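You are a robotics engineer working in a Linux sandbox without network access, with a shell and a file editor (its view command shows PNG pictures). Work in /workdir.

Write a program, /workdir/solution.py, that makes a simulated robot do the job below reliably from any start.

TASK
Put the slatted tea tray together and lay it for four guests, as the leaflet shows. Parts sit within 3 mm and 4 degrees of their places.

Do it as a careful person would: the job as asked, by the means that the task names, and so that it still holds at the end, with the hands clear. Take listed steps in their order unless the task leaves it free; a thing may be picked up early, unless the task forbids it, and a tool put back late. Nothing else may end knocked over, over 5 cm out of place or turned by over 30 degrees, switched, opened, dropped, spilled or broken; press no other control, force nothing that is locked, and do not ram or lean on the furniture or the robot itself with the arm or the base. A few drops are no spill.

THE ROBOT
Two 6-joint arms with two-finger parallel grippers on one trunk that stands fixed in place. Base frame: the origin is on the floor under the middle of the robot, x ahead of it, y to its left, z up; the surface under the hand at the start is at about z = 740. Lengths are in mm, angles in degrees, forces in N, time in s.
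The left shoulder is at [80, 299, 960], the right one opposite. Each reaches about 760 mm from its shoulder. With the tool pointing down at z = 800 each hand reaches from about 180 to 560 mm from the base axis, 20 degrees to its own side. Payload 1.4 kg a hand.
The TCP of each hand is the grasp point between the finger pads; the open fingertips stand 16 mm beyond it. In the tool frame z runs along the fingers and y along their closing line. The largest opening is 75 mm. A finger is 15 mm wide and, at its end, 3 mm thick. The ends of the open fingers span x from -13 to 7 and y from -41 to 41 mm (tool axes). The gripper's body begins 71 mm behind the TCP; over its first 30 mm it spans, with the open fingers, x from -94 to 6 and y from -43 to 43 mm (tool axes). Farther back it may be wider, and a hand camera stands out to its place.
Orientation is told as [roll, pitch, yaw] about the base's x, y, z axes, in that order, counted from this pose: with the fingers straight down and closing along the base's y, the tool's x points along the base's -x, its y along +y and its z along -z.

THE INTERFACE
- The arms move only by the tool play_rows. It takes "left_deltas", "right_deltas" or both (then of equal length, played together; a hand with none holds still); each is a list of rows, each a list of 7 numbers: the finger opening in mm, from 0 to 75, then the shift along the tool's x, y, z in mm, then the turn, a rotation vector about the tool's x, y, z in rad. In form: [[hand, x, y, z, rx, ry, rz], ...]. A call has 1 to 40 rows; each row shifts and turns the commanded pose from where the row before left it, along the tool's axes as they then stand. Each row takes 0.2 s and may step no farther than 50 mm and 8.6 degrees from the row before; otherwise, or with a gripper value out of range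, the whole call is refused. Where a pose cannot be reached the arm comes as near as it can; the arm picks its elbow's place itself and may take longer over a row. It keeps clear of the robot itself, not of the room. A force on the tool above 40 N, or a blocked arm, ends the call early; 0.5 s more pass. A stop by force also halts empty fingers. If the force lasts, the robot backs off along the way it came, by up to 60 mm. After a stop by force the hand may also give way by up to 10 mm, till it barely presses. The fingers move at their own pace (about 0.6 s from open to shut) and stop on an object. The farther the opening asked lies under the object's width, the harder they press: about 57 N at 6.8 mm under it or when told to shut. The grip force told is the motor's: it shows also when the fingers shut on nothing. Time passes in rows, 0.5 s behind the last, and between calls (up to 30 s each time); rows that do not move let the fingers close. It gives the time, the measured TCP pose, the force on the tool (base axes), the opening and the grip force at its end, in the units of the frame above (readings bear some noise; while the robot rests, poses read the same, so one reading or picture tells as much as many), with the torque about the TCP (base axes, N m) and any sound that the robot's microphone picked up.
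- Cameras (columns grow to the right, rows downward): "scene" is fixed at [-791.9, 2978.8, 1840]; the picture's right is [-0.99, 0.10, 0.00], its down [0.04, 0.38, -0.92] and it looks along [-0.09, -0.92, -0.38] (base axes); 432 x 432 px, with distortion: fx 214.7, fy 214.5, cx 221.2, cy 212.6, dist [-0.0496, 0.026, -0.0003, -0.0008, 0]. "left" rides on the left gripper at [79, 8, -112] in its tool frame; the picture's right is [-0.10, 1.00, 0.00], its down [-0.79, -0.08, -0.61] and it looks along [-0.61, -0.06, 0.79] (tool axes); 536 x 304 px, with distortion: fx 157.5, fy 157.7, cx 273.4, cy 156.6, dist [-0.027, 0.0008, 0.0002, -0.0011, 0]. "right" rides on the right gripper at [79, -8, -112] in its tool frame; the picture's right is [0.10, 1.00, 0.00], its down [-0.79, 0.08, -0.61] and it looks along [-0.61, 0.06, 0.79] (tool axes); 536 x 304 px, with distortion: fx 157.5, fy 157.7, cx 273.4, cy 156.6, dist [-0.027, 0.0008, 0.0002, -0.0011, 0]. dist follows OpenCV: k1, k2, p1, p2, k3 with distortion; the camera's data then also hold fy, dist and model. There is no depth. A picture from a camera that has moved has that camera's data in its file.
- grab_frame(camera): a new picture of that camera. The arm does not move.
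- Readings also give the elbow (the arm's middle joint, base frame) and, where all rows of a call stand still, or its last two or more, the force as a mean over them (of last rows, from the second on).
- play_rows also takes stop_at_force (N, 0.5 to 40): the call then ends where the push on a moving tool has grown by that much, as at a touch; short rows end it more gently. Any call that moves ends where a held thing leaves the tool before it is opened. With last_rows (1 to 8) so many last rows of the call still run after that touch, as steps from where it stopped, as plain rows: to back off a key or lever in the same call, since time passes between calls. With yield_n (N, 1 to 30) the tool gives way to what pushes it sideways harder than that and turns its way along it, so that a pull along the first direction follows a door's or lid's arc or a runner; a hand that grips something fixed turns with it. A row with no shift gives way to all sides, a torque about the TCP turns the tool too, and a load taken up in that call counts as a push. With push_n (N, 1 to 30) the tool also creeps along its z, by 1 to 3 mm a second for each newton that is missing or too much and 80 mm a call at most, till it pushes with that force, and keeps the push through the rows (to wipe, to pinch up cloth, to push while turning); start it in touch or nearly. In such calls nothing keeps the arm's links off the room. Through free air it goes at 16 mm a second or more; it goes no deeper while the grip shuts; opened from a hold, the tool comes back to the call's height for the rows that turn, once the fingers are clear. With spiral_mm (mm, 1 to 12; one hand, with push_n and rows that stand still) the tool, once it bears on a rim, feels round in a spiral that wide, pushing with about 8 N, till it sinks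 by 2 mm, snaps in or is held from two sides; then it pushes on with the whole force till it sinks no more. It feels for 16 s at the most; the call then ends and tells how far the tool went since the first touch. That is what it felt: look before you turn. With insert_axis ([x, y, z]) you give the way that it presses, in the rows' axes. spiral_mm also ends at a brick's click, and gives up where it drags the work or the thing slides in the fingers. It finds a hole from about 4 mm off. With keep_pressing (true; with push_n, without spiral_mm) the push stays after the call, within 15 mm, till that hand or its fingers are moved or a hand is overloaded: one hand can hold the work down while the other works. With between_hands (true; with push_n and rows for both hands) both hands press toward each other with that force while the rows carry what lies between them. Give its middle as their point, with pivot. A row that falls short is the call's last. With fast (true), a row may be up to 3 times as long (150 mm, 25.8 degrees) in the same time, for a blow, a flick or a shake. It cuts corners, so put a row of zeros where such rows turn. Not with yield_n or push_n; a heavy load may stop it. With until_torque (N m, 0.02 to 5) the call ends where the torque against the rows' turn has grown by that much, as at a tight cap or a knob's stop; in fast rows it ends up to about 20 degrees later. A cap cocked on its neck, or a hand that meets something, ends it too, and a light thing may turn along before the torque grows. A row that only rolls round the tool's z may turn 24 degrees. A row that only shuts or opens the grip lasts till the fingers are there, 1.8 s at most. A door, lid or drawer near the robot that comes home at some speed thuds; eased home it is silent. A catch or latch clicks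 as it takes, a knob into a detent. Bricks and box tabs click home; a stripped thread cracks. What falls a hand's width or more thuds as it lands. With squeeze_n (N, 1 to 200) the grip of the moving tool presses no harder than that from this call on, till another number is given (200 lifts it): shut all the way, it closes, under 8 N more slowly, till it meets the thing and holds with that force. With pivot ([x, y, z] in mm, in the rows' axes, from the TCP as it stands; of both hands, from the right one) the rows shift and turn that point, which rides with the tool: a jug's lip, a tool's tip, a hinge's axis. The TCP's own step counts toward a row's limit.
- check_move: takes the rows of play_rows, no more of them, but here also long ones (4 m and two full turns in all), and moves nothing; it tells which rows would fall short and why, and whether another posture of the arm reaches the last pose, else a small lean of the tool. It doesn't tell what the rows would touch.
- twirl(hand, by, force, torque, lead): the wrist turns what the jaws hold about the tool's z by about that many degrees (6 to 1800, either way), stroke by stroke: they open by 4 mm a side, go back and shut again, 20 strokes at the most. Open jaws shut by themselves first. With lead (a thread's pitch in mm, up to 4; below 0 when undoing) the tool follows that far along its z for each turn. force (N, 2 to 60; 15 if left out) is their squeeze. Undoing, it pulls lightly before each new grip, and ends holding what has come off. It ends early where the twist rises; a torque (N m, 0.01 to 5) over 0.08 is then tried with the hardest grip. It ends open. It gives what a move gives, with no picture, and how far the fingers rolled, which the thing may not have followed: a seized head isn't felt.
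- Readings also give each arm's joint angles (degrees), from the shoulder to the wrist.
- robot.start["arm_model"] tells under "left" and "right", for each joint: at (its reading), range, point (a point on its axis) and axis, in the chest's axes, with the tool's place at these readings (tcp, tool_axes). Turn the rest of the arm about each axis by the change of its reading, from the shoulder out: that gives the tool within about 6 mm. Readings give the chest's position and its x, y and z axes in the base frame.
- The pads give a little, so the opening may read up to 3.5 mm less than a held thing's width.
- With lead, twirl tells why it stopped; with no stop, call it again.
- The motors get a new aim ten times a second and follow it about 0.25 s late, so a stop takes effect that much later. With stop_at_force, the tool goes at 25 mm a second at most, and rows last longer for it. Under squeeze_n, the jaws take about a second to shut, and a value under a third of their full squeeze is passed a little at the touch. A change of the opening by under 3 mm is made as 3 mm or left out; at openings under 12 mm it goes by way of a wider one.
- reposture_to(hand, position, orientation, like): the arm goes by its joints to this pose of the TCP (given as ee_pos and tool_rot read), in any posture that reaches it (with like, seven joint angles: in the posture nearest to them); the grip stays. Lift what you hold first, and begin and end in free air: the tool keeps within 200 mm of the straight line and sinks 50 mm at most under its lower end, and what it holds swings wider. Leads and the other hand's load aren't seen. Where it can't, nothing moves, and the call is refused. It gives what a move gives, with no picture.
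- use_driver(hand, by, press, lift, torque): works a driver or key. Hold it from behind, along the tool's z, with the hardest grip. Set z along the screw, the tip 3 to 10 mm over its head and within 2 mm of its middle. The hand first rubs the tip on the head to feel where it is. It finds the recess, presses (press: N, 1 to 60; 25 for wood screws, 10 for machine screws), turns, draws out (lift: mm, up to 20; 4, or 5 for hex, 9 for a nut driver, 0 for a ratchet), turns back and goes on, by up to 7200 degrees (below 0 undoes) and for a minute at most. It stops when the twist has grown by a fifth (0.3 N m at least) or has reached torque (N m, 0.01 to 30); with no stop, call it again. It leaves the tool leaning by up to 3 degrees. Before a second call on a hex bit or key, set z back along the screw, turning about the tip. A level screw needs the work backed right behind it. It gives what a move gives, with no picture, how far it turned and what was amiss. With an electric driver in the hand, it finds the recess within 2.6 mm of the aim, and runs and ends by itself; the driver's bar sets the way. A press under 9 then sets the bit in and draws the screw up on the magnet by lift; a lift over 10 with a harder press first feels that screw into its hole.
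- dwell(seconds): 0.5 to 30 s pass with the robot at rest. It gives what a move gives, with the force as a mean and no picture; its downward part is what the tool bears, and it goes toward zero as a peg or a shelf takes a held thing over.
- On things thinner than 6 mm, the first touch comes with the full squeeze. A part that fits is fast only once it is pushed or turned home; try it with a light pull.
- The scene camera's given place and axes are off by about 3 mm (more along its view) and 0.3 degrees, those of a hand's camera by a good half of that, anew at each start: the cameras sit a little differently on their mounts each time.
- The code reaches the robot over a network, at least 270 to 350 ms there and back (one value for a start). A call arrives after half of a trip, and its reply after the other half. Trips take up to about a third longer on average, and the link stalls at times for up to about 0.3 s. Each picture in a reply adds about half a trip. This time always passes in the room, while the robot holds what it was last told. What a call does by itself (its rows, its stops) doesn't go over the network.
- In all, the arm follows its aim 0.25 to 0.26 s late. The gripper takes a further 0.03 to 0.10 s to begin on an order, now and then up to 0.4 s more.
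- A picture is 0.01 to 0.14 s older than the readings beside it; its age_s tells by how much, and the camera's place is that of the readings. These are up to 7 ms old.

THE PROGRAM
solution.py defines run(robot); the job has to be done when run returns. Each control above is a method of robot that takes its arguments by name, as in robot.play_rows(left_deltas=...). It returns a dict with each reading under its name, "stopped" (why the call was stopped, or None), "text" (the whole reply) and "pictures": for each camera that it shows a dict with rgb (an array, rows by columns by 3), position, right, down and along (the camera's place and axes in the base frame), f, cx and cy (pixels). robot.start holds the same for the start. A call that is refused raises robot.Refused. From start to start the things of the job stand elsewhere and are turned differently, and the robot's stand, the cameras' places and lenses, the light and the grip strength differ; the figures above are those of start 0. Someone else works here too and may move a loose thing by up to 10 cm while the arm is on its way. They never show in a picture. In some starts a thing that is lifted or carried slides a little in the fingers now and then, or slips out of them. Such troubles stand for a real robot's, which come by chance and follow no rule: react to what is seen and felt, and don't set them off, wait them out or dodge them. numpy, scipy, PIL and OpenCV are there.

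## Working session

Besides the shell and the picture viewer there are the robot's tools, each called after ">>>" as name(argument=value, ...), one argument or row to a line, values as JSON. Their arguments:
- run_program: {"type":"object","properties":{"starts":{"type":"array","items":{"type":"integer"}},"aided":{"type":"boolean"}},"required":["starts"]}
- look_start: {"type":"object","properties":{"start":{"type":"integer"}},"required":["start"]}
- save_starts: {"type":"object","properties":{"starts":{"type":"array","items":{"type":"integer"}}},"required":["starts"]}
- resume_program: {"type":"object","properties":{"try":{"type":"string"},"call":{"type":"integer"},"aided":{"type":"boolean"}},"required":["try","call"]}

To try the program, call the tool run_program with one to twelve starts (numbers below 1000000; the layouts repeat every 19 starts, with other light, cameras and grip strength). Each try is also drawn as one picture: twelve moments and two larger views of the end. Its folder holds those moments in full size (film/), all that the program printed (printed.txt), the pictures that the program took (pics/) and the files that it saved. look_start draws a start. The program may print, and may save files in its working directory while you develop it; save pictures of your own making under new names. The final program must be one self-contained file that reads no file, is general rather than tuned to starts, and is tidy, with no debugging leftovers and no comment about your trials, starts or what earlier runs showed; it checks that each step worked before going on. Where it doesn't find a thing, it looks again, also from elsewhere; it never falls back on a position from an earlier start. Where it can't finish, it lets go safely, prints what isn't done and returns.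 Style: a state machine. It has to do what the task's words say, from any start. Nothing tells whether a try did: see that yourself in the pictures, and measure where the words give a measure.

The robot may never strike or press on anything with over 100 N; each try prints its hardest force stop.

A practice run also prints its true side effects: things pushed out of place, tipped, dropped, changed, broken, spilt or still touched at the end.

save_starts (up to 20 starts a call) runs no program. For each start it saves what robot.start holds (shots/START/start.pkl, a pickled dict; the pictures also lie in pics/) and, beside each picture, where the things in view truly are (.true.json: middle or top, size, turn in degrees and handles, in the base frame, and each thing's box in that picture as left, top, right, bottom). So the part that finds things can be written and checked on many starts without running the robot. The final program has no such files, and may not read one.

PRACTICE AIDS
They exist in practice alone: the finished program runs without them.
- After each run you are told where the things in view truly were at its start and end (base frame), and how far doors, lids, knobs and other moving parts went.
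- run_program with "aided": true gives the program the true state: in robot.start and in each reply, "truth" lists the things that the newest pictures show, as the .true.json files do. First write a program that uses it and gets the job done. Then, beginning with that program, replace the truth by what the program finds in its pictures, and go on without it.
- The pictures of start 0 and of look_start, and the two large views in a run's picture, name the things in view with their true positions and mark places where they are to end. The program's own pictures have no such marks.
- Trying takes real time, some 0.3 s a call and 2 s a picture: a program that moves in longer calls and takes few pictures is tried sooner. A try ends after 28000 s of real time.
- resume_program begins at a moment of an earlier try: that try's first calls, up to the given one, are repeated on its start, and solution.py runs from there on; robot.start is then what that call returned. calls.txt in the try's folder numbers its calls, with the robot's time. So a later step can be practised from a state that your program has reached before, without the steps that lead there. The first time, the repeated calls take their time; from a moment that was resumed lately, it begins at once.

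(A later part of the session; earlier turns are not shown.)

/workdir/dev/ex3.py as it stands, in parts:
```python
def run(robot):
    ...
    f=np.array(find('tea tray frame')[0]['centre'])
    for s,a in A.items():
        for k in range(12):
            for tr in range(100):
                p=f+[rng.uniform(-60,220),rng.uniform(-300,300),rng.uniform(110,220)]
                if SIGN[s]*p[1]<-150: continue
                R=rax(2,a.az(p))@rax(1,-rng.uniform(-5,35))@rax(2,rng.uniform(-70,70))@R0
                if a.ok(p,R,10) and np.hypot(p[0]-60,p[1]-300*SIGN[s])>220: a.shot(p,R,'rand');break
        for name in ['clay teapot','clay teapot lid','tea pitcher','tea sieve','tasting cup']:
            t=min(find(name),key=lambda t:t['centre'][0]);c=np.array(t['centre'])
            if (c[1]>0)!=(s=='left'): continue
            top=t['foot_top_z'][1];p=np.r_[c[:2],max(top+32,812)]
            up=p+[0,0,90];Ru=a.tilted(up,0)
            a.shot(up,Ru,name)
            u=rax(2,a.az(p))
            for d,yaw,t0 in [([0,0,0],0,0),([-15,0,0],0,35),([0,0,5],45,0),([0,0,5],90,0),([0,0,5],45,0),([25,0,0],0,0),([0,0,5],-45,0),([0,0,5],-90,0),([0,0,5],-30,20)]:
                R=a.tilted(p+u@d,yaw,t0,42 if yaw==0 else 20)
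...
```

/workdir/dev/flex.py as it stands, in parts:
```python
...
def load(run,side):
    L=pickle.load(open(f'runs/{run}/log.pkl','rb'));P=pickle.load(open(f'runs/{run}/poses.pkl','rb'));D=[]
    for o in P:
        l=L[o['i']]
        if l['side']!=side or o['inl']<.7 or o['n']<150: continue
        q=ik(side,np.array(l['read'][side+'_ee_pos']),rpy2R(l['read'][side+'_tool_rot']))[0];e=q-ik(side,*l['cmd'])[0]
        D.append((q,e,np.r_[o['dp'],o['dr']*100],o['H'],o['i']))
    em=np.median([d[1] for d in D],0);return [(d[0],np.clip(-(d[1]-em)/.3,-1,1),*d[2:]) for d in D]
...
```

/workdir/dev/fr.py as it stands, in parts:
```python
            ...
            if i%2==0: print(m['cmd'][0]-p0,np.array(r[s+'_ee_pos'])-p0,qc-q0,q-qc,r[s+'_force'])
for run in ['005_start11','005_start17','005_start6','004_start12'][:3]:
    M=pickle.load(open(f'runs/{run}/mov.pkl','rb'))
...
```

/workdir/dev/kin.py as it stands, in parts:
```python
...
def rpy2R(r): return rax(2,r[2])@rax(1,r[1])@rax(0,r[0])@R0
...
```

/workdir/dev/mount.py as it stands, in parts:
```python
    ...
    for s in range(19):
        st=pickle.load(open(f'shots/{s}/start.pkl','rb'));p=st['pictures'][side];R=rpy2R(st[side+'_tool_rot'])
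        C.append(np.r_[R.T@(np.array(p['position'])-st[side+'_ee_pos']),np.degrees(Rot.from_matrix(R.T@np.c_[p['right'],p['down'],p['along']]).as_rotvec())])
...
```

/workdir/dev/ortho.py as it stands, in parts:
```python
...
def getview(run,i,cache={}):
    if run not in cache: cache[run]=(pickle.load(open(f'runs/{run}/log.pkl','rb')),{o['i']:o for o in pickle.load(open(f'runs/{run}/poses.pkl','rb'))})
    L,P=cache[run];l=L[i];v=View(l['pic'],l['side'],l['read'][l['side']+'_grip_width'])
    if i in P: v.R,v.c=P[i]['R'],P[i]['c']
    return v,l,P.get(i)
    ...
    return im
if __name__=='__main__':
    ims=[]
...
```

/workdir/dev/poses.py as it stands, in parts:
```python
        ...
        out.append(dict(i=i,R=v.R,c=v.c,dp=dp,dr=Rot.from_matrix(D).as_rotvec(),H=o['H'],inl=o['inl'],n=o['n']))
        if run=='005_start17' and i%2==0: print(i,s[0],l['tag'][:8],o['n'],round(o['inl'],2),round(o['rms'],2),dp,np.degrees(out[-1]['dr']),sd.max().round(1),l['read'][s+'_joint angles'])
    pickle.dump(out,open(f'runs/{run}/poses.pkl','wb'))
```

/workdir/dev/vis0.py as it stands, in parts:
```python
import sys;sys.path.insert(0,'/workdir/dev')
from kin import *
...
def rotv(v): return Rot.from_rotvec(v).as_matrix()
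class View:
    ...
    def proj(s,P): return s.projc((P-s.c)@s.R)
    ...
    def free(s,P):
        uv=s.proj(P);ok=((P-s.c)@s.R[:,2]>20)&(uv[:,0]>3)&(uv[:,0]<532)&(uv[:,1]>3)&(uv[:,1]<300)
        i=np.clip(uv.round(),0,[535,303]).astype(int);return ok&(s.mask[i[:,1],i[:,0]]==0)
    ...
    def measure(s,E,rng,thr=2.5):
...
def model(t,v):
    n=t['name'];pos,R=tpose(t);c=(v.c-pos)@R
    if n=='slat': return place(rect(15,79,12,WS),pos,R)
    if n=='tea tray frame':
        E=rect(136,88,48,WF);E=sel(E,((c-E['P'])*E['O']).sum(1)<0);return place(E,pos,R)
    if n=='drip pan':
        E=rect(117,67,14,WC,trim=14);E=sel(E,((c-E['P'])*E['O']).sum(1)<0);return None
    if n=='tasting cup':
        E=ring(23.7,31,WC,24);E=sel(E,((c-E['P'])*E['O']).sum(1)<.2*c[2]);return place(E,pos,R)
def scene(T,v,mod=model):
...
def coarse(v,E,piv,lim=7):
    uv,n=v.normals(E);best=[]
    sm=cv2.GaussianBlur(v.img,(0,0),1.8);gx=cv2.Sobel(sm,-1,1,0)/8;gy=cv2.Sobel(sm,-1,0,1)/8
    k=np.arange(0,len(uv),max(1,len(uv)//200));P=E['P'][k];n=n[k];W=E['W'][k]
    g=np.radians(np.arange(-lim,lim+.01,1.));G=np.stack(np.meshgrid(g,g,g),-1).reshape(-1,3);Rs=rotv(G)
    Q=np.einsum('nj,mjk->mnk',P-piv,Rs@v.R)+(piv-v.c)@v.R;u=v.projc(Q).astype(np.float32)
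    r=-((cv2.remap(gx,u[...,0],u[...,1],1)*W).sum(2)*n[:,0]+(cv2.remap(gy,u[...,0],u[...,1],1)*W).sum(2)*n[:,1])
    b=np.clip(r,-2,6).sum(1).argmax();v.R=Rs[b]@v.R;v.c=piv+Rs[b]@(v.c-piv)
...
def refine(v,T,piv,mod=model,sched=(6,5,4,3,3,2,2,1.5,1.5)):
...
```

View /workdir/v/a.png

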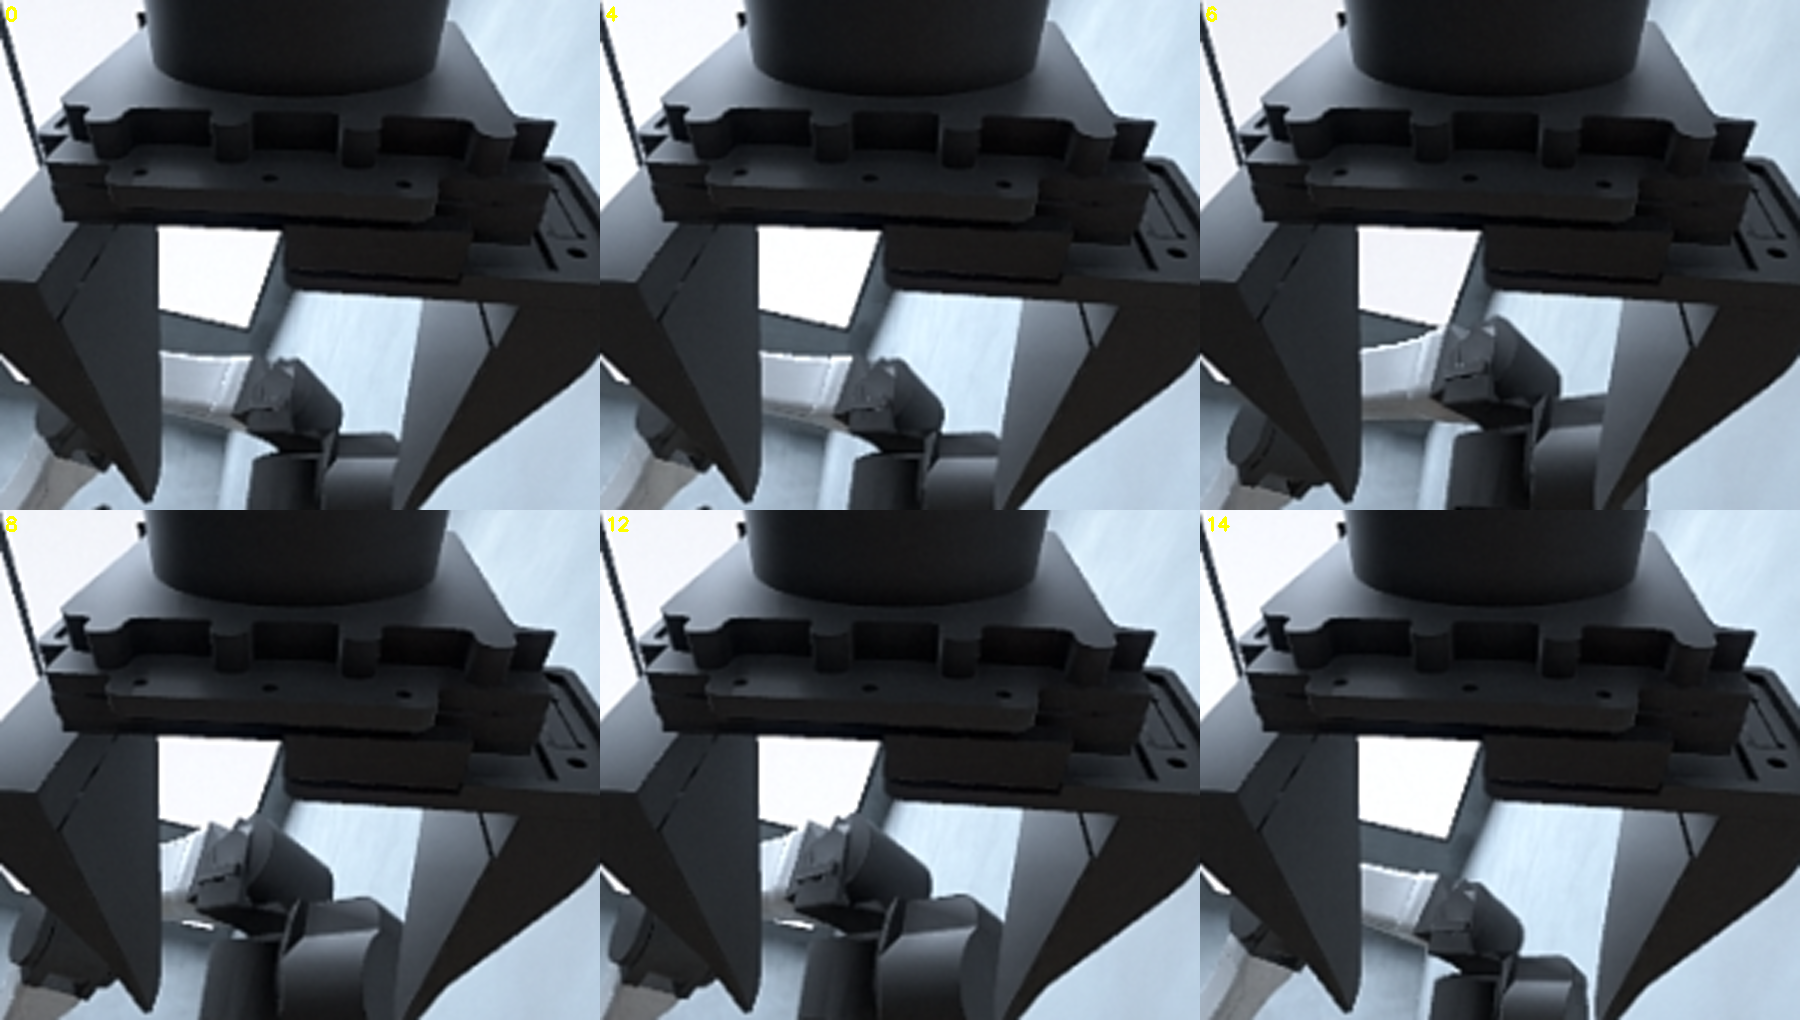

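```bash
mkdir -p /workdir/src && cd /workdir && cat > src/a_geometry.py <<'E'
"""Put the slatted tea tray together and lay it for four guests.

The hand cameras keep a model of the table up to date by fitting the parts' outlines to each picture; the same fit
calibrates the arms. A planner picks arm and grasp for each part, and a state machine works through the leaflet.
Lengths are in mm, angles in degrees, poses are 4 x 4 matrices in the base frame.
"""
import cv2
import numpy as np
from scipy.spatial.transform import Rotation

TABLE = 740.0
UP = np.array([0.0, 0.0, 1.0])


# ---------------------------------------------------------------------------------------------------------- geometry

def turn(axis, degrees):
    """Rotation matrices about a coordinate axis."""
    angle = np.radians(degrees)
    j, k = (axis + 1) % 3, (axis + 2) % 3
    R = np.zeros(np.shape(angle) + (3, 3))
    R[..., axis, axis] = 1
    R[..., j, j] = R[..., k, k] = np.cos(angle)
    R[..., k, j] = np.sin(angle)
    R[..., j, k] = -np.sin(angle)
    return R


def pose(position=(0, 0, 0), R=np.eye(3)):
    position = np.asarray(position, float)
    T = np.zeros(np.broadcast_shapes(position.shape[:-1], R.shape[:-2]) + (4, 4))
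    T[..., :3, :3], T[..., :3, 3], T[..., 3, 3] = R, position, 1
    return T


def flat(x, y, z, yaw=0.0):
    return pose(np.stack(np.broadcast_arrays(x, y, z), -1), turn(2, yaw))


def inverse(T):
    R = np.swapaxes(T[..., :3, :3], -1, -2)
    return pose(-(R @ T[..., :3, 3:])[..., 0], R)


def apply(T, points):
    return points @ np.swapaxes(T[..., :3, :3], -1, -2) + T[..., None, :3, 3]


def raised(T, height):
    return flat(0, 0, height) @ T


def nudge(x):
    """The pose made by a shift and a rotation vector."""
    return pose(x[:3], Rotation.from_rotvec(np.array(x[3:], float), degrees=True).as_matrix())


def difference(A, B):
    """Shift and rotation vector that lead from pose A to pose B, in A's axes."""
    D = inverse(A) @ B
    return np.r_[D[:3, 3], Rotation.from_matrix(D[:3, :3]).as_rotvec(degrees=True)]


def heading(T):
    return np.degrees(np.arctan2(T[..., 1, 0] - T[..., 0, 1], T[..., 0, 0] + T[..., 1, 1]))


def lean(T):
    return np.degrees(np.arccos(np.clip(T[..., 2, 2], -1, 1)))


def wrap(angle, period=360.0):
    return (angle + period / 2) % period - period / 2


def length(v):
    return np.sqrt((v * v).sum(-1))


def unit(v):
    return v / (length(v)[..., None] + 1e-12)


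def resample(corners, step):
    """Points at even distances along a polyline, and its direction there."""
    corners = np.array(corners, float)
    run = np.r_[0, np.cumsum(length(np.diff(corners, axis=0)))]
    n = max(1, round(run[-1] / step))
    at = (np.arange(n) + 0.5) * run[-1] / n
    before, here, after = (np.stack([np.interp(at + d, run, c) for c in corners.T], -1) for d in (-step, 0, step))
    return here, unit(after - before)

E
cat > src/b_shapes.py <<'E'

# ------------------------------------------------------------------------------------------------------------ shapes
# An edge is a row of: point, tangent, outward direction, and colour weights under which inside is brighter than outside.

POINT, TANGENT, OUTWARD, CONTRAST = slice(0, 3), slice(3, 6), slice(6, 9), slice(9, 12)
YELLOW, DARK_RED, STEEL = (0.4, 0.7, -0.7), (-0.3, -0.9, 0.7), (-0.6, 0.0, 0.9)
CLAY, GREEN, BRIGHT, DARK = (1.1, -1.5, 0.1), (-1.0, 0.7, 0.3), (0.25, 0.25, 0.25), (-0.3, -0.3, -0.3)


def edges(points, tangents, outward, contrast):
    return np.hstack(np.broadcast_arrays(points, tangents, np.array(outward, float), np.array(contrast, float)))


def line(a, b, outward, contrast, step=5.0):
    return edges(*resample([a, b], step), outward, contrast)


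def rectangle(x, y, z, contrast, corner=2.0, step=5.0):
    return np.vstack([line((corner - x, s * y, z), (x - corner, s * y, z), (0, s, 0), contrast, step) for s in (-1, 1)]
                     + [line((s * x, corner - y, z), (s * x, y - corner, z), (s, 0, 0), contrast, step) for s in (-1, 1)])


def facing(E, eye):
    return ((eye - E[:, POINT]) * E[:, OUTWARD]).sum(1) > 0


def loop(radius, z, n=40):
    """Points and tangents round the z axis; the radius is a number or a function of the angle."""
    def at(angle):
        r = radius(wrap(angle)) if callable(radius) else radius
        return np.c_[r * np.cos(np.radians(angle)), r * np.sin(np.radians(angle)), np.full(n, z)]
    angle = np.arange(n) * 360.0 / n
    return at(angle), unit(at(angle + 1) - at(angle - 1))


def tube(curve, thickness, eye, side, contrast):
    """One side of the outline of a round bar that follows a curve; on a loop, side 1 is the outer one."""
    points, tangents = curve
    outward = side * unit(np.cross(tangents, eye - points))
    return edges(points + outward * np.reshape(thickness, (-1, 1)), tangents, outward, contrast)


def box_distance(P, middle, half):
    d = np.abs(P - middle) - half
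    return length(np.maximum(d, 0)) + np.minimum(d.max(-1), 0)


class Lathe:
    """A solid of revolution, given as (radius, height) from the bottom up."""

    def __init__(self, *profile):
        self.r, self.z = np.array(profile, float).T
        self.samples, along = resample(profile, 1.0)
        self.normals = np.c_[along[:, 1], -along[:, 0]]

    def distance(self, P):
        slope = np.interp(P[..., 2], self.samples[:, 1], np.maximum(self.normals[:, 0], 0.6))
        side = (length(P[..., :2]) - np.interp(P[..., 2], self.z, self.r)) * slope
        ends = np.maximum(P[..., 2] - self.z[-1], self.z[0] - P[..., 2])
        return np.hypot(np.maximum(side, 0), np.maximum(ends, 0)) + np.minimum(np.maximum(side, ends), 0)

    def outline(self, eye, contrast, step=3.5):
        (r, z), (nr, nz) = self.samples.T, self.normals.T
        cosine = (nr * r + nz * (z - eye[2])) / (nr * length(eye[:2]) + 1e-9)
        seen = (np.abs(cosine) < 0.985) & (z > 3)
        rows = [np.zeros((0, 12))]
        for side in (-1, 1) if seen.sum() > 2 else ():
            angle = np.arctan2(eye[1], eye[0]) + side * np.arccos(cosine[seen])
            ring = np.c_[np.cos(angle), np.sin(angle)]
            points, normals = np.c_[ring * r[seen, None], z[seen]], np.c_[ring * nr[seen, None], nz[seen]]
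            run = np.r_[0, np.cumsum(length(np.diff(points, axis=0)))]
            keep = np.unique(run // step, return_index=True)[1]
            rows.append(edges(points, unit(np.cross(normals, eye - points)), normals, contrast)[keep])
        return np.vstack(rows)


class Shape:
    """A kind of part, standing on z = 0. Its period is the turn after which it looks the same (0: any turn)."""
    count, period = 1, 0

    def against_itself(self, E, eye):
        """Which edges the eye sees in front of the part's own body."""
        beyond = E[:, None, POINT] + unit(E[:, POINT] - eye)[:, None] * np.arange(5.0, 60, 5)[:, None]
        return self.distance(beyond + E[:, None, OUTWARD]).min(1, initial=1.0) < 0

    def rim(self, curve, thickness, eye):
        E = tube(curve, thickness, eye, 1, self.contrast)
        E[self.against_itself(E, eye), CONTRAST] = BRIGHT
        return E

    def flanks(self, E, eye):
        return E[~self.against_itself(E, eye)]


class Frame(Shape):
    name, half, height, period, contrast = "frame", (136, 88), 48, 180, DARK_RED
    inner, ledge, ledge_top, tooth_top, floor = (120.5, 80.5), 70.0, 36.0, 42.0, 6.0

    def distance(self, P):
        block = box_distance(P, (0, 0, self.height / 2), (*self.half, self.height / 2))
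        well = box_distance(P, (0, 0, self.floor + 500), (self.inner[0], self.ledge, 500))
        pockets = box_distance(P, (0, 0, self.ledge_top + 500), (*self.inner, 500))
        return np.maximum(block, -np.minimum(well, pockets))

    def outline(self, eye):
        top, foot = (rectangle(*self.half, z, self.contrast, 4, 7) for z in (self.height - 0.4, 0.4))
        inner = rectangle(*self.inner, self.height - 0.4, self.contrast, 4, 7)
        inner[:, OUTWARD] *= -1
        return np.vstack([top[~facing(top, eye)], foot[facing(foot, eye)]])


class Pan(Shape):
    name, half, height, period, contrast = "drip pan", (117, 67), 25, 180, STEEL
    wall, fin = 14.0, (29.0, 2.0)

    def distance(self, P):
        block = box_distance(P, (0, 0, self.wall / 2), (*self.half, self.wall / 2))
        well = box_distance(P, (0, 0, 502), (self.half[0] - 5, self.half[1] - 5, 500))
        fin = box_distance(P, (0, 0, self.height / 2), (*self.fin, self.height / 2))
        return np.minimum(np.maximum(block, -well), fin)

    def outline(self, eye):
        return rectangle(*self.half, self.wall, self.contrast, 14, 6)


class Slat(Shape):
    name, half, height, period, contrast, count = "slat", (15, 79), 12, 180, YELLOW, 6

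    def distance(self, P):
        return box_distance(P, (0, 0, self.height / 2), (*self.half, self.height / 2))

    def outline(self, eye):
        return rectangle(*self.half, self.height, self.contrast, 2, 5.5)


class Teapot(Shape):
    name, half, height, period, contrast = "teapot", (59, 29), 57, 360, CLAY
    body = Lathe((17, 0), (24, 6), (27.5, 13), (28.5, 20), (27, 30), (23, 43), (19.5, 53), (19.5, 57))
    spout = resample([(27, 0, 20), (36, 0, 25), (43, 0, 34), (48, 0, 45), (55, 0, 54)], 3.5)
    handle = resample([(-23, 0, 42), (-34, 0, 46), (-45, 0, 44), (-52, 0, 35), (-50, 0, 24), (-41, 0, 16), (-28, 0, 13)], 3.5)
    bars = ((spout, np.linspace(6, 3, len(spout[0]))), (handle, np.full(len(handle[0]), 3.2)))
    mouth = loop(18.2, 55.7, 28)

    def distance(self, P):
        d = self.body.distance(P)
        for (points, _), thickness in self.bars:
            d = np.minimum(d, (length(P[..., None, :] - points[::2]) - thickness[::2]).min(-1))
        return d

    def outline(self, eye):
        bars = [tube(curve, thickness, eye, side, CLAY) for curve, thickness in self.bars for side in (-1, 1)]
        return np.vstack([self.flanks(np.vstack([self.body.outline(eye, CLAY)] + bars), eye),
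                          self.flanks(tube(self.mouth, 1.3, eye, 1, CLAY), eye), tube(self.mouth, 1.3, eye, -1, (0.7, 0, 0))])


class Pitcher(Shape):
    name, half, height, period, contrast = "pitcher", (30, 28), 66, 360, GREEN
    body = Lathe((19, 0), (24, 6), (27, 14), (28, 22), (27, 34), (24.5, 48), (23.3, 57), (23.8, 66))
    mouth = loop(lambda angle: 22.8 + 5.5 * np.exp(-(angle / 17) ** 2), 64.7, 56)

    def distance(self, P):
        return np.minimum(self.body.distance(P), length(P - (25, 0, 62)) - 4)

    def outline(self, eye):
        inner = tube(self.mouth, 1.3, eye, -1, BRIGHT)
        return np.vstack([self.flanks(self.body.outline(eye, GREEN), eye), self.rim(self.mouth, 1.3, eye),
                          inner[inner[:, POINT][:, :2] @ unit(eye[:2]) > -5]])


class Sieve(Shape):
    name, half, height, contrast = "sieve", (29, 29), 26, STEEL
    body = Lathe((16, 0), (19, 13), (27.5, 14), (29, 26))
    mouth = loop(28.3, 25.3, 44)

    def distance(self, P):
        return self.body.distance(P)

    def outline(self, eye):
        return tube(self.mouth, 0.7, eye, 1, STEEL)


class Lid(Shape):
    name, half, height, contrast = "lid", (21, 21), 29, CLAY
    body = Lathe((15.5, 0), (15.5, 8), (21, 8.2), (21, 10.5), (5, 17), (4.5, 18), (6, 21), (6, 26), (4, 29))
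    brim = loop(19.8, 9.4, 36)

    def distance(self, P):
        return self.body.distance(P)

    def outline(self, eye):
        return tube(self.brim, 1.2, eye, 1, CLAY)


class Cup(Shape):
    name, half, height, contrast, count = "cup", (24, 24), 32, STEEL, 4
    body = Lathe((13, 0), (13.5, 3), (17, 6), (20, 12), (21.5, 20), (22.7, 27), (23.8, 32))
    mouth = loop(22.6, 30.8, 36)

    def distance(self, P):
        return self.body.distance(P)

    def outline(self, eye):
        return np.vstack([self.flanks(self.body.outline(eye, STEEL), eye), self.rim(self.mouth, 1.2, eye)])


SHAPES = FRAME, PAN, SLAT, TEAPOT, PITCHER, SIEVE, LID, CUP = (
    Frame(), Pan(), Slat(), Teapot(), Pitcher(), Sieve(), Lid(), Cup())


def hidden(shape, points, eye, margin):
    """Which points the shape hides from the eye, or nearly so; all are in the shape's own axes."""
    way = eye - points
    way[np.abs(way) < 1e-6] = 1e-6
    low, high = np.r_[-np.array(shape.half), 0] - 2, np.r_[shape.half, shape.height] + 2
    a, b = (low - points) / way, (high - points) / way
    first = np.maximum(np.minimum(a, b).max(1), 3 / length(way))
    last = np.minimum(np.maximum(a, b).min(1), 1)
    hit = np.flatnonzero(first < last)
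    share = first[hit, None] + (last - first)[hit, None] * np.linspace(0, 1, 16) ** 1.5
    allowed = np.minimum(margin, 0.15 * share * length(way)[hit, None] - 1.2)
    result = np.zeros(len(points), bool)
    result[hit] = (shape.distance(points[hit, None] + way[hit, None] * share[..., None]) < allowed).any(1)
    return result

E
cat > dev/sh.py <<'E'
# shape fitting on single objects in logged pictures
import sys,pickle,glob
exec(open('/workdir/src/a_geometry.py').read()+open('/workdir/src/b_shapes.py').read())
sys.path.insert(0,'/workdir/dev');import vis0
NAME={'clay teapot':TEAPOT,'clay teapot lid':LID,'tasting cup':CUP,'tea pitcher':PITCHER,'tea sieve':SIEVE,'slat':SLAT,'drip pan':PAN,'tea tray frame':FRAME}
def asdict(E,T): return dict(P=apply(T,E[:,:3]),T=E[:,3:6]@T[:3,:3].T,O=E[:,6:9]@T[:3,:3].T,W=E[:,9:12])
def vis(sh,T,v):
    eye=apply(inverse(T),v.c[None])[0];E=sh.outline(eye);E=E[~hidden(sh,E[:,:3],eye,-.7)];return E[v.free(apply(T,E[:,:3]))]
def fit(sh,T,v,sd):
    T0=T;best=[]
    E=vis(sh,T,v)
    if len(E)<12: return None
    D=asdict(E,T);uv,n=v.normals(D);sm=cv2.GaussianBlur(v.img,(0,0),1.2);gx=cv2.Sobel(sm,-1,1,0)/8;gy=cv2.Sobel(sm,-1,0,1)/8
    g=np.arange(-24,24.1,1);G=np.stack(np.meshgrid(g,g),-1).reshape(-1,1,2);u=(uv+G).astype(np.float32)
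    r=-((cv2.remap(gx,u[...,0],u[...,1],1)*D['W']).sum(2)*n[:,0]+(cv2.remap(gy,u[...,0],u[...,1],1)*D['W']).sum(2)*n[:,1])
    s=G[np.clip(r,-2,6).sum(1).argmax(),0];mid=T[:3,3]+[0,0,sh.height/2];a,b=unit(v.ray([v.proj(mid),v.proj(mid)+s]));Rr=Rotation.from_rotvec(np.cross(a,b)).as_matrix()
    T=pose(v.c)@pose(R=Rr)@pose(-v.c)@T;T0=T
    for rng in (5,4,3,3,2,2,2,2):
        E=vis(sh,T,v)
        if len(E)<12: return None
        D=asdict(E,T);uv,n,off,st=v.measure(D,rng);G=vis0.jac(v,D['P'],n)@T[:3,:3];J=np.c_[G,np.cross(E[:,:3],G)*np.pi/180];x=np.zeros(6);d0=difference(T0,T)
        for k in range(3):
            r=off-J@x;w=(st>0)/(1+(r/(rng/3))**2)**1.5;H=J.T@(J*w[:,None])+np.diag(1/np.array(sd)**2);x=np.linalg.solve(H,J.T@(w*off)-d0/np.array(sd)**2)
        T=T@nudge(x)
    return T,E,(off-J@x)/length(G),st
def crop(v,sh,T,E,S=400,k=.62):
    mid=T[:3,3]+T[:3,2]*sh.height/2;u=v.proj(mid);h=(max(2*sh.half[0],2*sh.half[1],sh.height)*k+6)*157.5/((mid-v.c)@v.R[:,2]);s=S/2/h;A=np.array([[-s,0,S/2+s*u[0]],[0,-s,S/2+s*u[1]]])
    im=cv2.warpAffine((255*np.clip(v.img/230,0,1)**.75).astype(np.uint8)[:,:,::-1],A,(S,S),flags=cv2.INTER_CUBIC)
    for p in v.proj(apply(T,E[:,:3])): cv2.circle(im,tuple(((A@np.r_[p,1])*8).astype(int)),11,(0,255,0) if sh!=PITCHER else (0,0,255),-1,cv2.LINE_AA,3)
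    return im
def samples(name,runs=('005_start11','005_start6','005_start17')):
    for run in runs:
        L=pickle.load(open(f'/workdir/runs/{run}/log.pkl','rb'));P={o['i']:o for o in pickle.load(open(f'/workdir/runs/{run}/poses.pkl','rb'))}
        for i,l in enumerate(L):
            if l['tag']!=name: continue
            s=l['side'];v=vis0.View(l['pic'],s,l['read'][s+'_grip_width']);Rt=vis0.rpy2R(l['read'][s+'_tool_rot']);p=np.array(l['read'][s+'_ee_pos'])
            good=[o for j,o in P.items() if L[j]['side']==s and o['inl']>.7 and o['n']>150]
            dr=np.median([vis0.rpy2R(L[o['i']]['read'][s+'_tool_rot']).T@o['dr'] for o in good],0);D=vis0.rotv(Rt@dr);v.R=D@v.R;v.c=p+D@(v.c-p)+np.median([o['dp'] for o in good],0)
            ts=[t for t in l['truth'] if t['name']==name]
            if not ts: continue
            t=min(ts,key=lambda t:length(np.array(t['centre'])-v.c));yield run,i,v,flat(*t['centre'][:2],740,t['yaw'])
if __name__=='__main__':
    name=sys.argv[1];sh=NAME[name];out=[]
    for run,i,v,T in samples(name):
        o=fit(sh,T,v,[8,8,8,1.5,1.5,2])
        if o is None: continue
        e=unit(v.c-o[0][:3,3]);out.append((np.degrees(np.arcsin(e[2])),run,i,v,o))
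    out.sort(key=lambda a:a[0]);ims=[]
    for k in [int(a) for a in sys.argv[2:]]:
        el,run,i,v,o=out[k];im=crop(v,sh,o[0],o[1],450);cv2.putText(im,f'{k} {run[9:]}/{i} el{el:.0f}',(3,15),0,.5,(0,255,255));ims.append(im)
    print(len(out));cv2.imwrite(f'/workdir/v/s_{sh.name}.png',np.hstack(ims))
E
cat > dev/stack.py <<'E'
import sys,cv2,numpy as np
cv2.imwrite('/workdir/v/a.png',np.vstack([cv2.imread(f'/workdir/v/s_{n}.png') for n in sys.argv[1:]]))
E
for n in "clay teapot" "clay teapot lid" "tasting cup" "tea pitcher" "tea sieve"; do python3 dev/sh.py "$n" 0 1 2 8; done; python3 dev/stack.py teapot lid cup pitcher
```

```text
18
30
30
30
30
```

View /workdir/v/a.png

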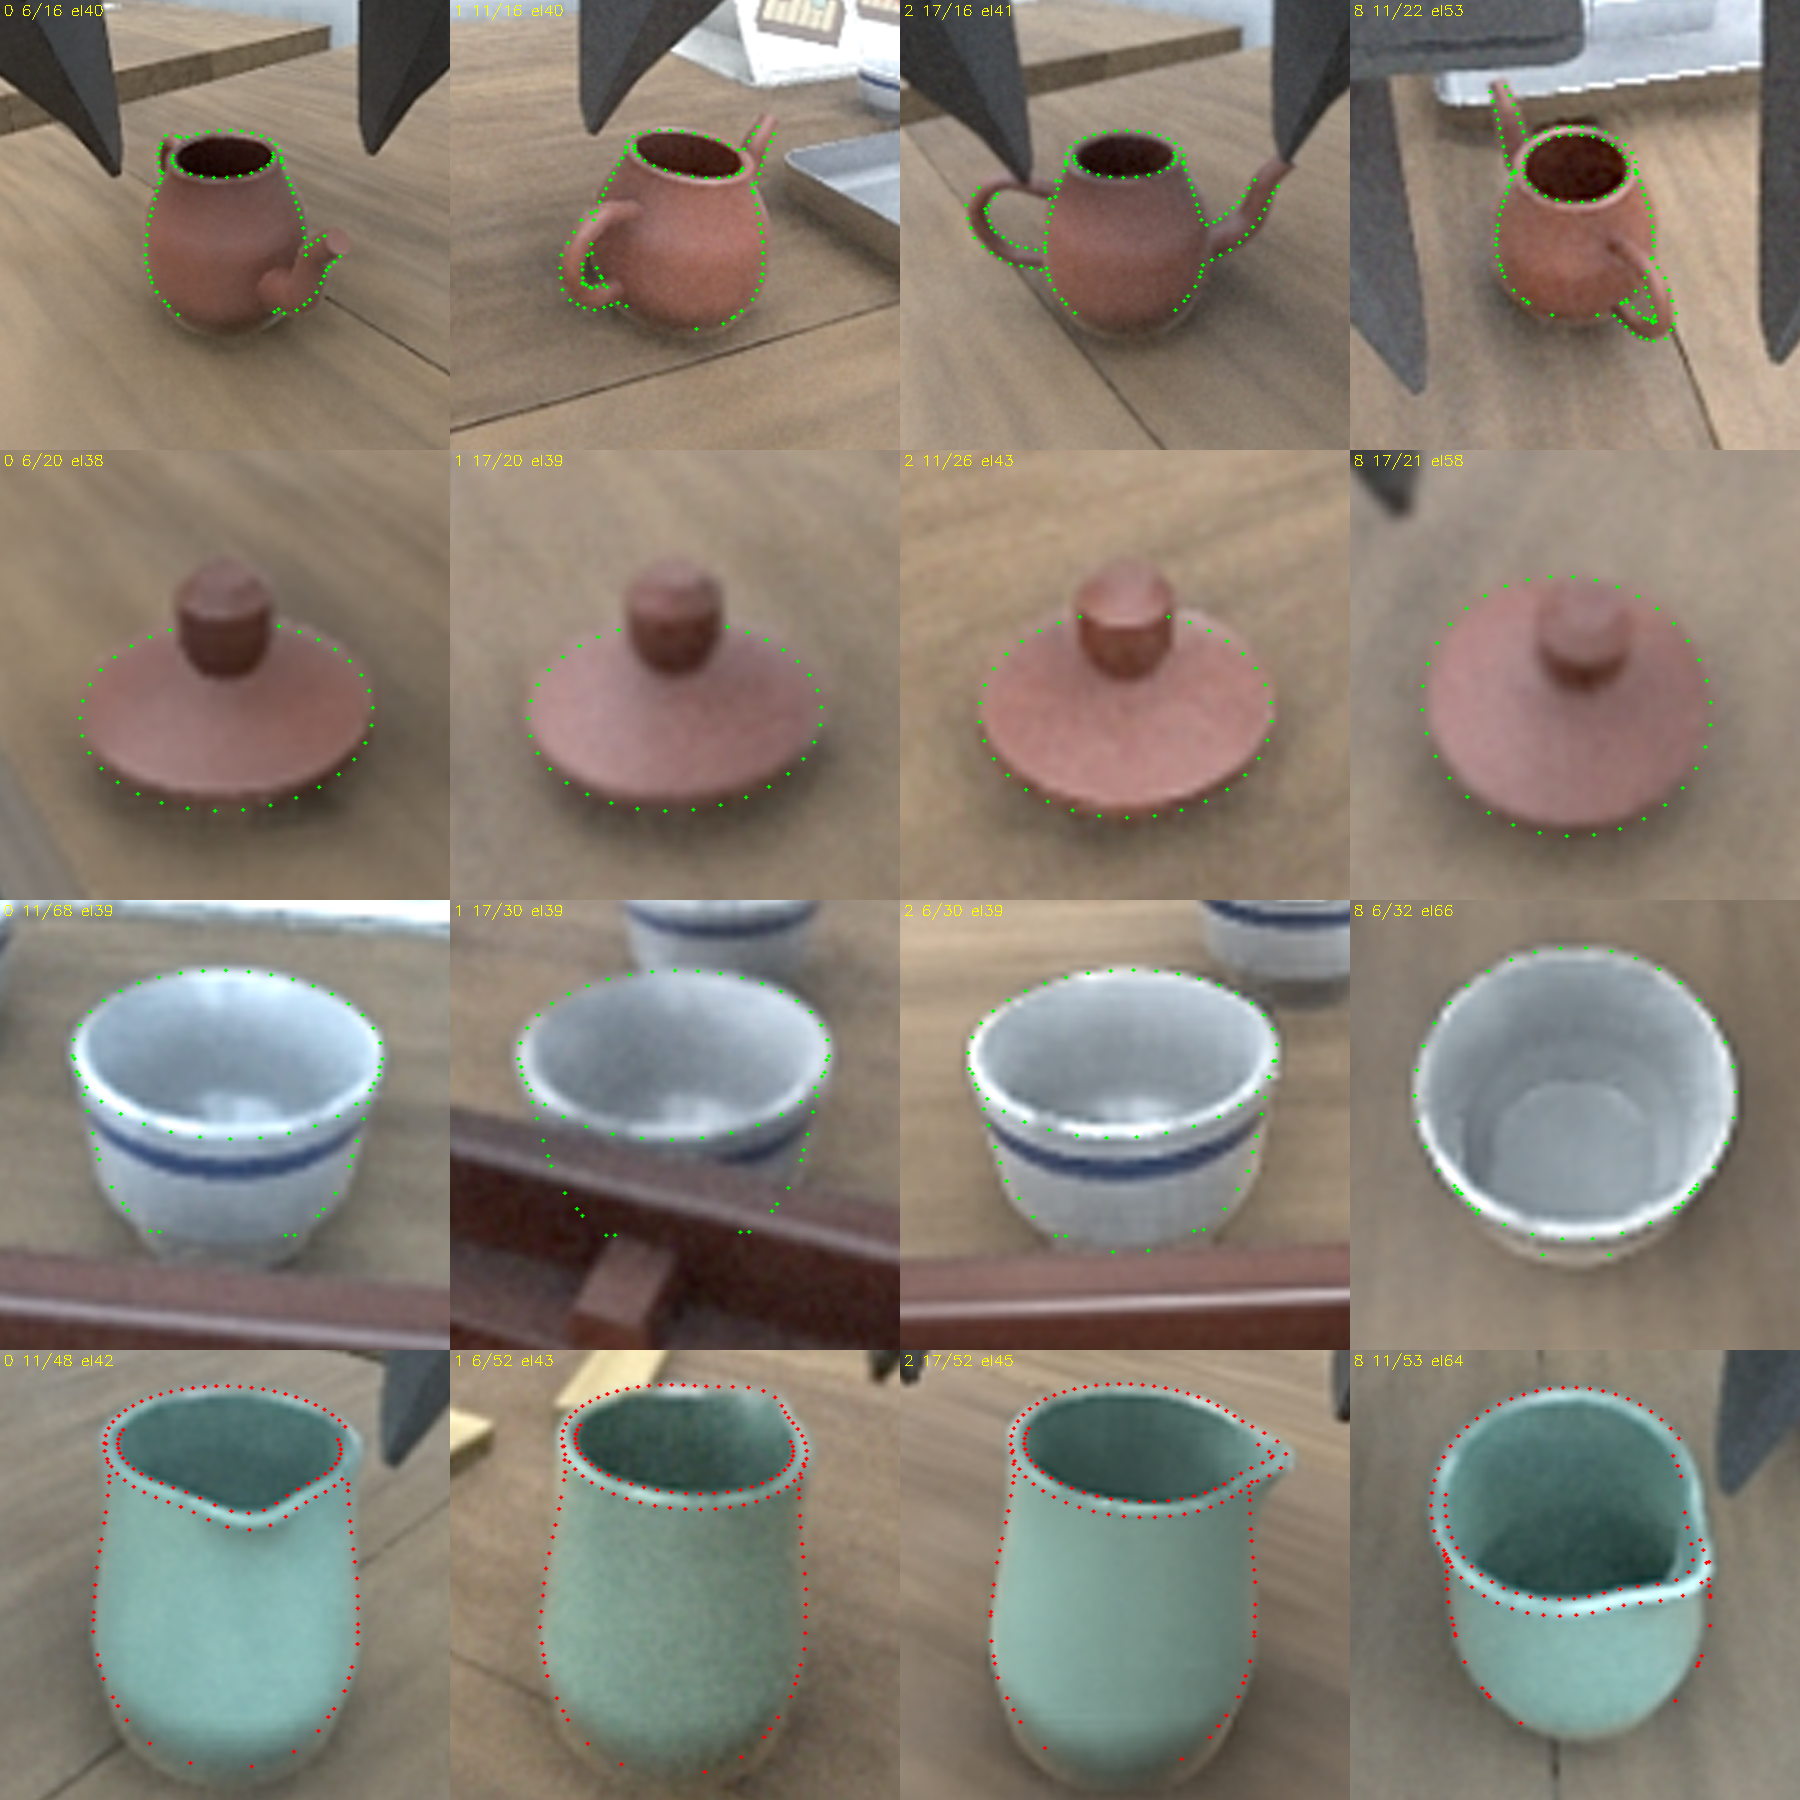

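```bash
cd /workdir && ls shots/0 shots/0/pics; python3 -c "
import json;print(json.load(open('shots/0/pics/000_left.true.json')))" | head -c 900; sed -n 1,30p list_truth.py
```

```text
shots/0:
pics
start.pkl

shots/0/pics:
000_left.json
000_left.png
000_left.true.json
000_right.json
000_right.png
000_right.true.json
000_scene.json
000_scene.png
000_scene.true.json
{'time_s': 0.0, 'things': [{'name': 'drip pan', 'centre': [419.0, 589.0, 752.0], 'size': [234.0, 134.0, 25.0], 'yaw': 2.0, 'tilt': 0, 'foot_top_z': [740.0, 765.0], 'box': [367, 84, 463, 179]}, {'name': 'slat', 'centre': [314.0, 63.0, 746.0], 'size': [30.0, 158.0, 12.0], 'yaw': 3.0, 'tilt': 0, 'foot_top_z': [740.0, 752.0], 'box': [143, 106, 214, 130]}, {'name': 'slat', 'centre': [388.0, 90.0, 746.0], 'size': [30.0, 158.0, 12.0], 'yaw': -7.0, 'tilt': 0, 'foot_top_z': [740.0, 752.0], 'box': [169, 138, 234, 151]}, {'name': 'slat', 'centre': [459.0, 75.0, 746.0], 'size': [30.0, 158.0, 12.0], 'yaw': -7.0, 'tilt': 0, 'foot_top_z': [740.0, 752.0], 'box': [176, 160, 211, 171]}, {'name': 'slat', 'centre': [515.0, 99.0, 746.0], 'size': [30.0, 158.0, 12.0], 'yaw': 0.0, 'tilt': 0, 'foot_top_z': [740.0, 752.0], 'box': [235, 173, 248, 184]}, {'name': 'slat', 'centre': [571.0, 60.0, 746.0], 'size': [30.import json,glob,pickle
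for s in range(19):
    th={}
    for c in ['scene','left','right']:
        for t in json.load(open(f'shots/{s}/pics/000_{c}.true.json'))['things']:
            th[(t['name'],tuple(t['centre']))]=t
    d=pickle.load(open(f'shots/{s}/start.pkl','rb'))
    print('==',s,d['left_ee_pos'],d['right_ee_pos'],d['chest position'],d['pictures']['scene']['position'], d['pictures']['left']['f'],d['pictures']['left']['rgb'].shape)
    for k,t in sorted(th.items()):
        print('   ',t['name'],t['centre'],t['size'],t['yaw'],{a:b for a,b in t.items() if a not in('name','centre','size','yaw','box','foot_top_z','tilt')} or '')
```

```bash
cd /workdir && cat > dev/col.py <<'E'
from sh import *
import json
def layout(s):
    th={}
    for c in ['scene','left','right']:
        for t in json.load(open(f'/workdir/shots/{s}/pics/000_{c}.true.json'))['things']: th[(t['name'],tuple(t['centre']))]=t
    return list(th.values())
if __name__=='__main__':
  data={};gx,gy=np.meshgrid(np.arange(0,536,1.),np.arange(0,304,1.));uv=np.c_[gx.ravel(),gy.ravel()]
  for s in range(19):
    st=pickle.load(open(f'shots/{s}/start.pkl','rb'));T=layout(s)
    for side in ('left','right'):
        v=vis0.View(st['pictures'][side],side);p=np.array(st[side+'_ee_pos']);E=vis0.scene(T,v)
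        if len(E['P'])<100: continue
        vis0.coarse(v,E,p);o=vis0.refine(v,T,p)
        if not o or o['inl']<.6: continue
        G=v.onz(uv,740.5);ok=(v.ray(uv)[:,2]<-.2)&(v.mask.ravel()==0)&(length(G-v.c)<800);lab=np.full(len(uv),-1);fr=[t for t in T if 'frame' in t['name']][0];Gf=apply(inverse(flat(*fr['centre'][:2],740,fr['yaw'])),G)
        lab[ok&(np.abs(Gf[:,0])<520)&(Gf[:,1]>-120)&(Gf[:,1]<260)]=8
        for t in sorted(T,key=lambda t:-length(np.array(t['centre'])-v.c)):
            if t['name'] not in NAME: continue
            Ti=inverse(flat(*t['centre'][:2],740,t['yaw']));h=hidden(NAME[t['name']],apply(Ti,G[ok]-(v.c-G[ok])*.02),apply(Ti,v.c[None])[0],0);lab[np.flatnonzero(ok)[h]]=SHAPES.index(NAME[t['name']])
        lab=lab.reshape(304,536);im=cv2.GaussianBlur(st['pictures'][side]['rgb'].astype(np.float32),(0,0),1.)+2;ref=np.median(im[lab==8],0);print(s,side,ref,(ref/ref[1]).round(2),np.median(im[275:300,250:300].reshape(-1,3),0).round())
        for k in range(9):
            m=cv2.erode((lab==k).astype(np.uint8),np.ones((5,5)))>0
            if m.sum(): a=np.log(im[m]/ref);data.setdefault(k,[]).append(a[np.random.permutation(len(a))[:300 if k<8 else 1500]])
  out=np.full((800,1600,3),255,np.uint8);cols=[(0,0,90),(255,150,0),(0,200,220),(0,0,255),(0,170,0),(0,0,0),(255,0,255),(255,0,0),(120,160,180)]
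  for k in [8,0,1,2,3,4,5,6,7]:
    a=np.vstack(data[k]);f=np.c_[a[:,0]-a[:,1],a[:,2]-a[:,1],a.mean(1)];print(SHAPES[k].name if k<8 else 'table',np.percentile(f,[2,10,50,90,98],axis=0).T.round(2).tolist())
    for x,y,z in f[:8000]:
        cv2.circle(out,(int(400+x*500),int(550-y*500)),1,cols[k],-1);cv2.circle(out,(int(1200+z*200),int(550-(y-x)*400)),1,cols[k],-1)
  for t in np.arange(-.8,1.01,.2):
    cv2.putText(out,f'{t:.1f}',(int(390+t*500),790),0,.4,(0,0,0));cv2.putText(out,f'{t:.1f}',(0,int(550-t*500)),0,.4,(0,0,0));cv2.putText(out,f'{t:.1f}',(810,int(550-t*400)),0,.4,(0,0,0));cv2.putText(out,f'{2*t:.1f}',(int(1190+t*400),790),0,.4,(0,0,0))
  cv2.imwrite('v/a.png',out)
E
python3 dev/col.py
```

```text
0 left [149.42 127.92 106.27] [1.17 1.   0.83] [43. 47. 51.]
0 right [133.55 116.56  95.57] [1.15 1.   0.82] [33. 37. 41.]
1 left [125.7  113.57  94.59] [1.11 1.   0.83] [28. 32. 36.]
1 right [44.59 38.17 30.71] [1.17 1.   0.8 ] [5. 6. 7.]
2 left [152.83 140.14 118.19] [1.09 1.   0.84] [46. 52. 58.]
2 right [160.52 143.22 115.94] [1.12 1.   0.81] [33. 36. 39.]
3 left [122.16 111.2   90.58] [1.1  1.   0.81] [39. 46. 50.]
3 right [129.41 114.09  95.05] [1.13 1.   0.83] [40. 44. 46.]
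4 left [123.39 105.09  87.08] [1.17 1.   0.83] [42. 44. 48.]
4 right [117.59 105.13  89.18] [1.12 1.   0.85] [44. 49. 54.]
5 left [141.19 116.    90.94] [1.22 1.   0.78] [42. 43. 45.]
5 right [158.9  132.16 103.76] [1.2  1.   0.79] [41. 43. 46.]
6 left [129.01 110.84  90.04] [1.16 1.   0.81] [42. 45. 48.]
6 right [110.55  94.34  74.66] [1.17 1.   0.79] [28. 31. 33.]
7 left [152.96 139.99 115.31] [1.09 1.   0.82] [48. 54. 59.]
7 right [156.52 146.06 124.79] [1.07 1.   0.85] [44. 51. 56.]
8 left [112.87  99.02  83.7 ] [1.14 1.   0.85] [44. 49. 54.]
8 right [128.29 115.89 100.42] [1.11 1.   0.87] [49. 56. 62.]
9 left [125.49 110.44  91.74] [1.14 1.   0.83] [53. 59. 65.]
9 right [139.77 123.3  102.78] [1.13 1.   0.83] [50. 55. 60.]
10 left [119.16 110.44  96.76] [1.08 1.   0.88] [27. 32. 36.]
10 right [109.45  93.91  78.29] [1.17 1.   0.83] [30. 31. 34.]
11 left [112.98  97.39  82.38] [1.16 1.   0.85] [57. 61. 65.]
11 right [111.72 106.92  95.18] [1.04 1.   0.89] [52. 62. 71.]
12 left [138.02 110.81  86.57] [1.25 1.   0.78] [39. 40. 42.]
12 right [122.11  99.54  78.62] [1.23 1.   0.79] [33. 34. 36.]
13 left [154.98 137.35 116.89] [1.13 1.   0.85] [39. 43. 48.]
13 right [160.46 135.13 108.91] [1.19 1.   0.81] [34. 35. 36.]
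14 left [132.69 109.63  87.19] [1.21 1.   0.8 ] [32. 33. 35.]
14 right [151.36 127.26 101.81] [1.19 1.   0.8 ] [29. 31. 34.]
15 left [143.78 124.8  100.8 ] [1.15 1.   0.81] [65. 72. 77.]
15 right [138.04 117.06  93.27] [1.18 1.   0.8 ] [45. 48. 50.]
16 left [95.05 84.21 69.44] [1.13 1.   0.82] [40. 45. 50.]
16 right [98.97 87.75 72.07] [1.13 1.   0.82] [39. 44. 47.]
17 left [111.4   96.23  79.57] [1.16 1.   0.83] [46. 51. 56.]
17 right [133.98 116.96  99.71] [1.15 1.   0.85] [46. 51. 56.]
18 left [125.44 107.82  87.84] [1.16 1.   0.81] [54. 59. 64.]
18 right [120.07 111.31  98.23] [1.08 1.   0.88] [41. 48. 57.]
table [[-0.05, -0.02, 0.0, 0.02, 0.03], [-0.06, -0.04, -0.0, 0.04, 0.09], [-0.32, -0.17, 0.01, 0.14, 0.23]]
frame [[-0.12, -0.03, 0.11, 0.28, 0.54], [-0.15, -0.08, 0.16, 0.23, 0.25], [-2.02, -1.56, -0.7, -0.24, 0.05]]
drip pan [[-0.25, -0.25, -0.22, -0.11, 0.01], [0.0, 0.16, 0.26, 0.29, 0.29], [-0.48, -0.08, 0.51, 0.79, 0.88]]
slat [[-0.12, -0.09, -0.07, -0.06, -0.04], [-0.15, -0.12, -0.08, -0.03, 0.03], [0.06, 0.35, 0.48, 0.58, 0.65]]
teapot [[0.07, 0.24, 0.31, 0.37, 0.68], [-0.09, -0.02, 0.06, 0.11, 0.14], [-1.91, -1.16, -0.41, -0.16, -0.07]]
pitcher [[-0.58, -0.54, -0.41, -0.35, -0.3], [0.02, 0.06, 0.1, 0.13, 0.16], [-0.76, -0.55, -0.07, 0.18, 0.32]]
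sieve [[-0.28, -0.26, -0.23, -0.13, -0.02], [0.0, 0.18, 0.28, 0.31, 0.35], [-0.68, -0.46, -0.12, 0.31, 0.59]]
lid [[0.03, 0.09, 0.19, 0.29, 0.35], [0.01, 0.08, 0.14, 0.18, 0.19], [-0.65, -0.25, 0.11, 0.33, 0.4]]
cup [[-0.25, -0.24, -0.22, -0.17, -0.13], [0.18, 0.22, 0.26, 0.28, 0.29], [-0.45, -0.21, 0.27, 0.43, 0.54]]
```

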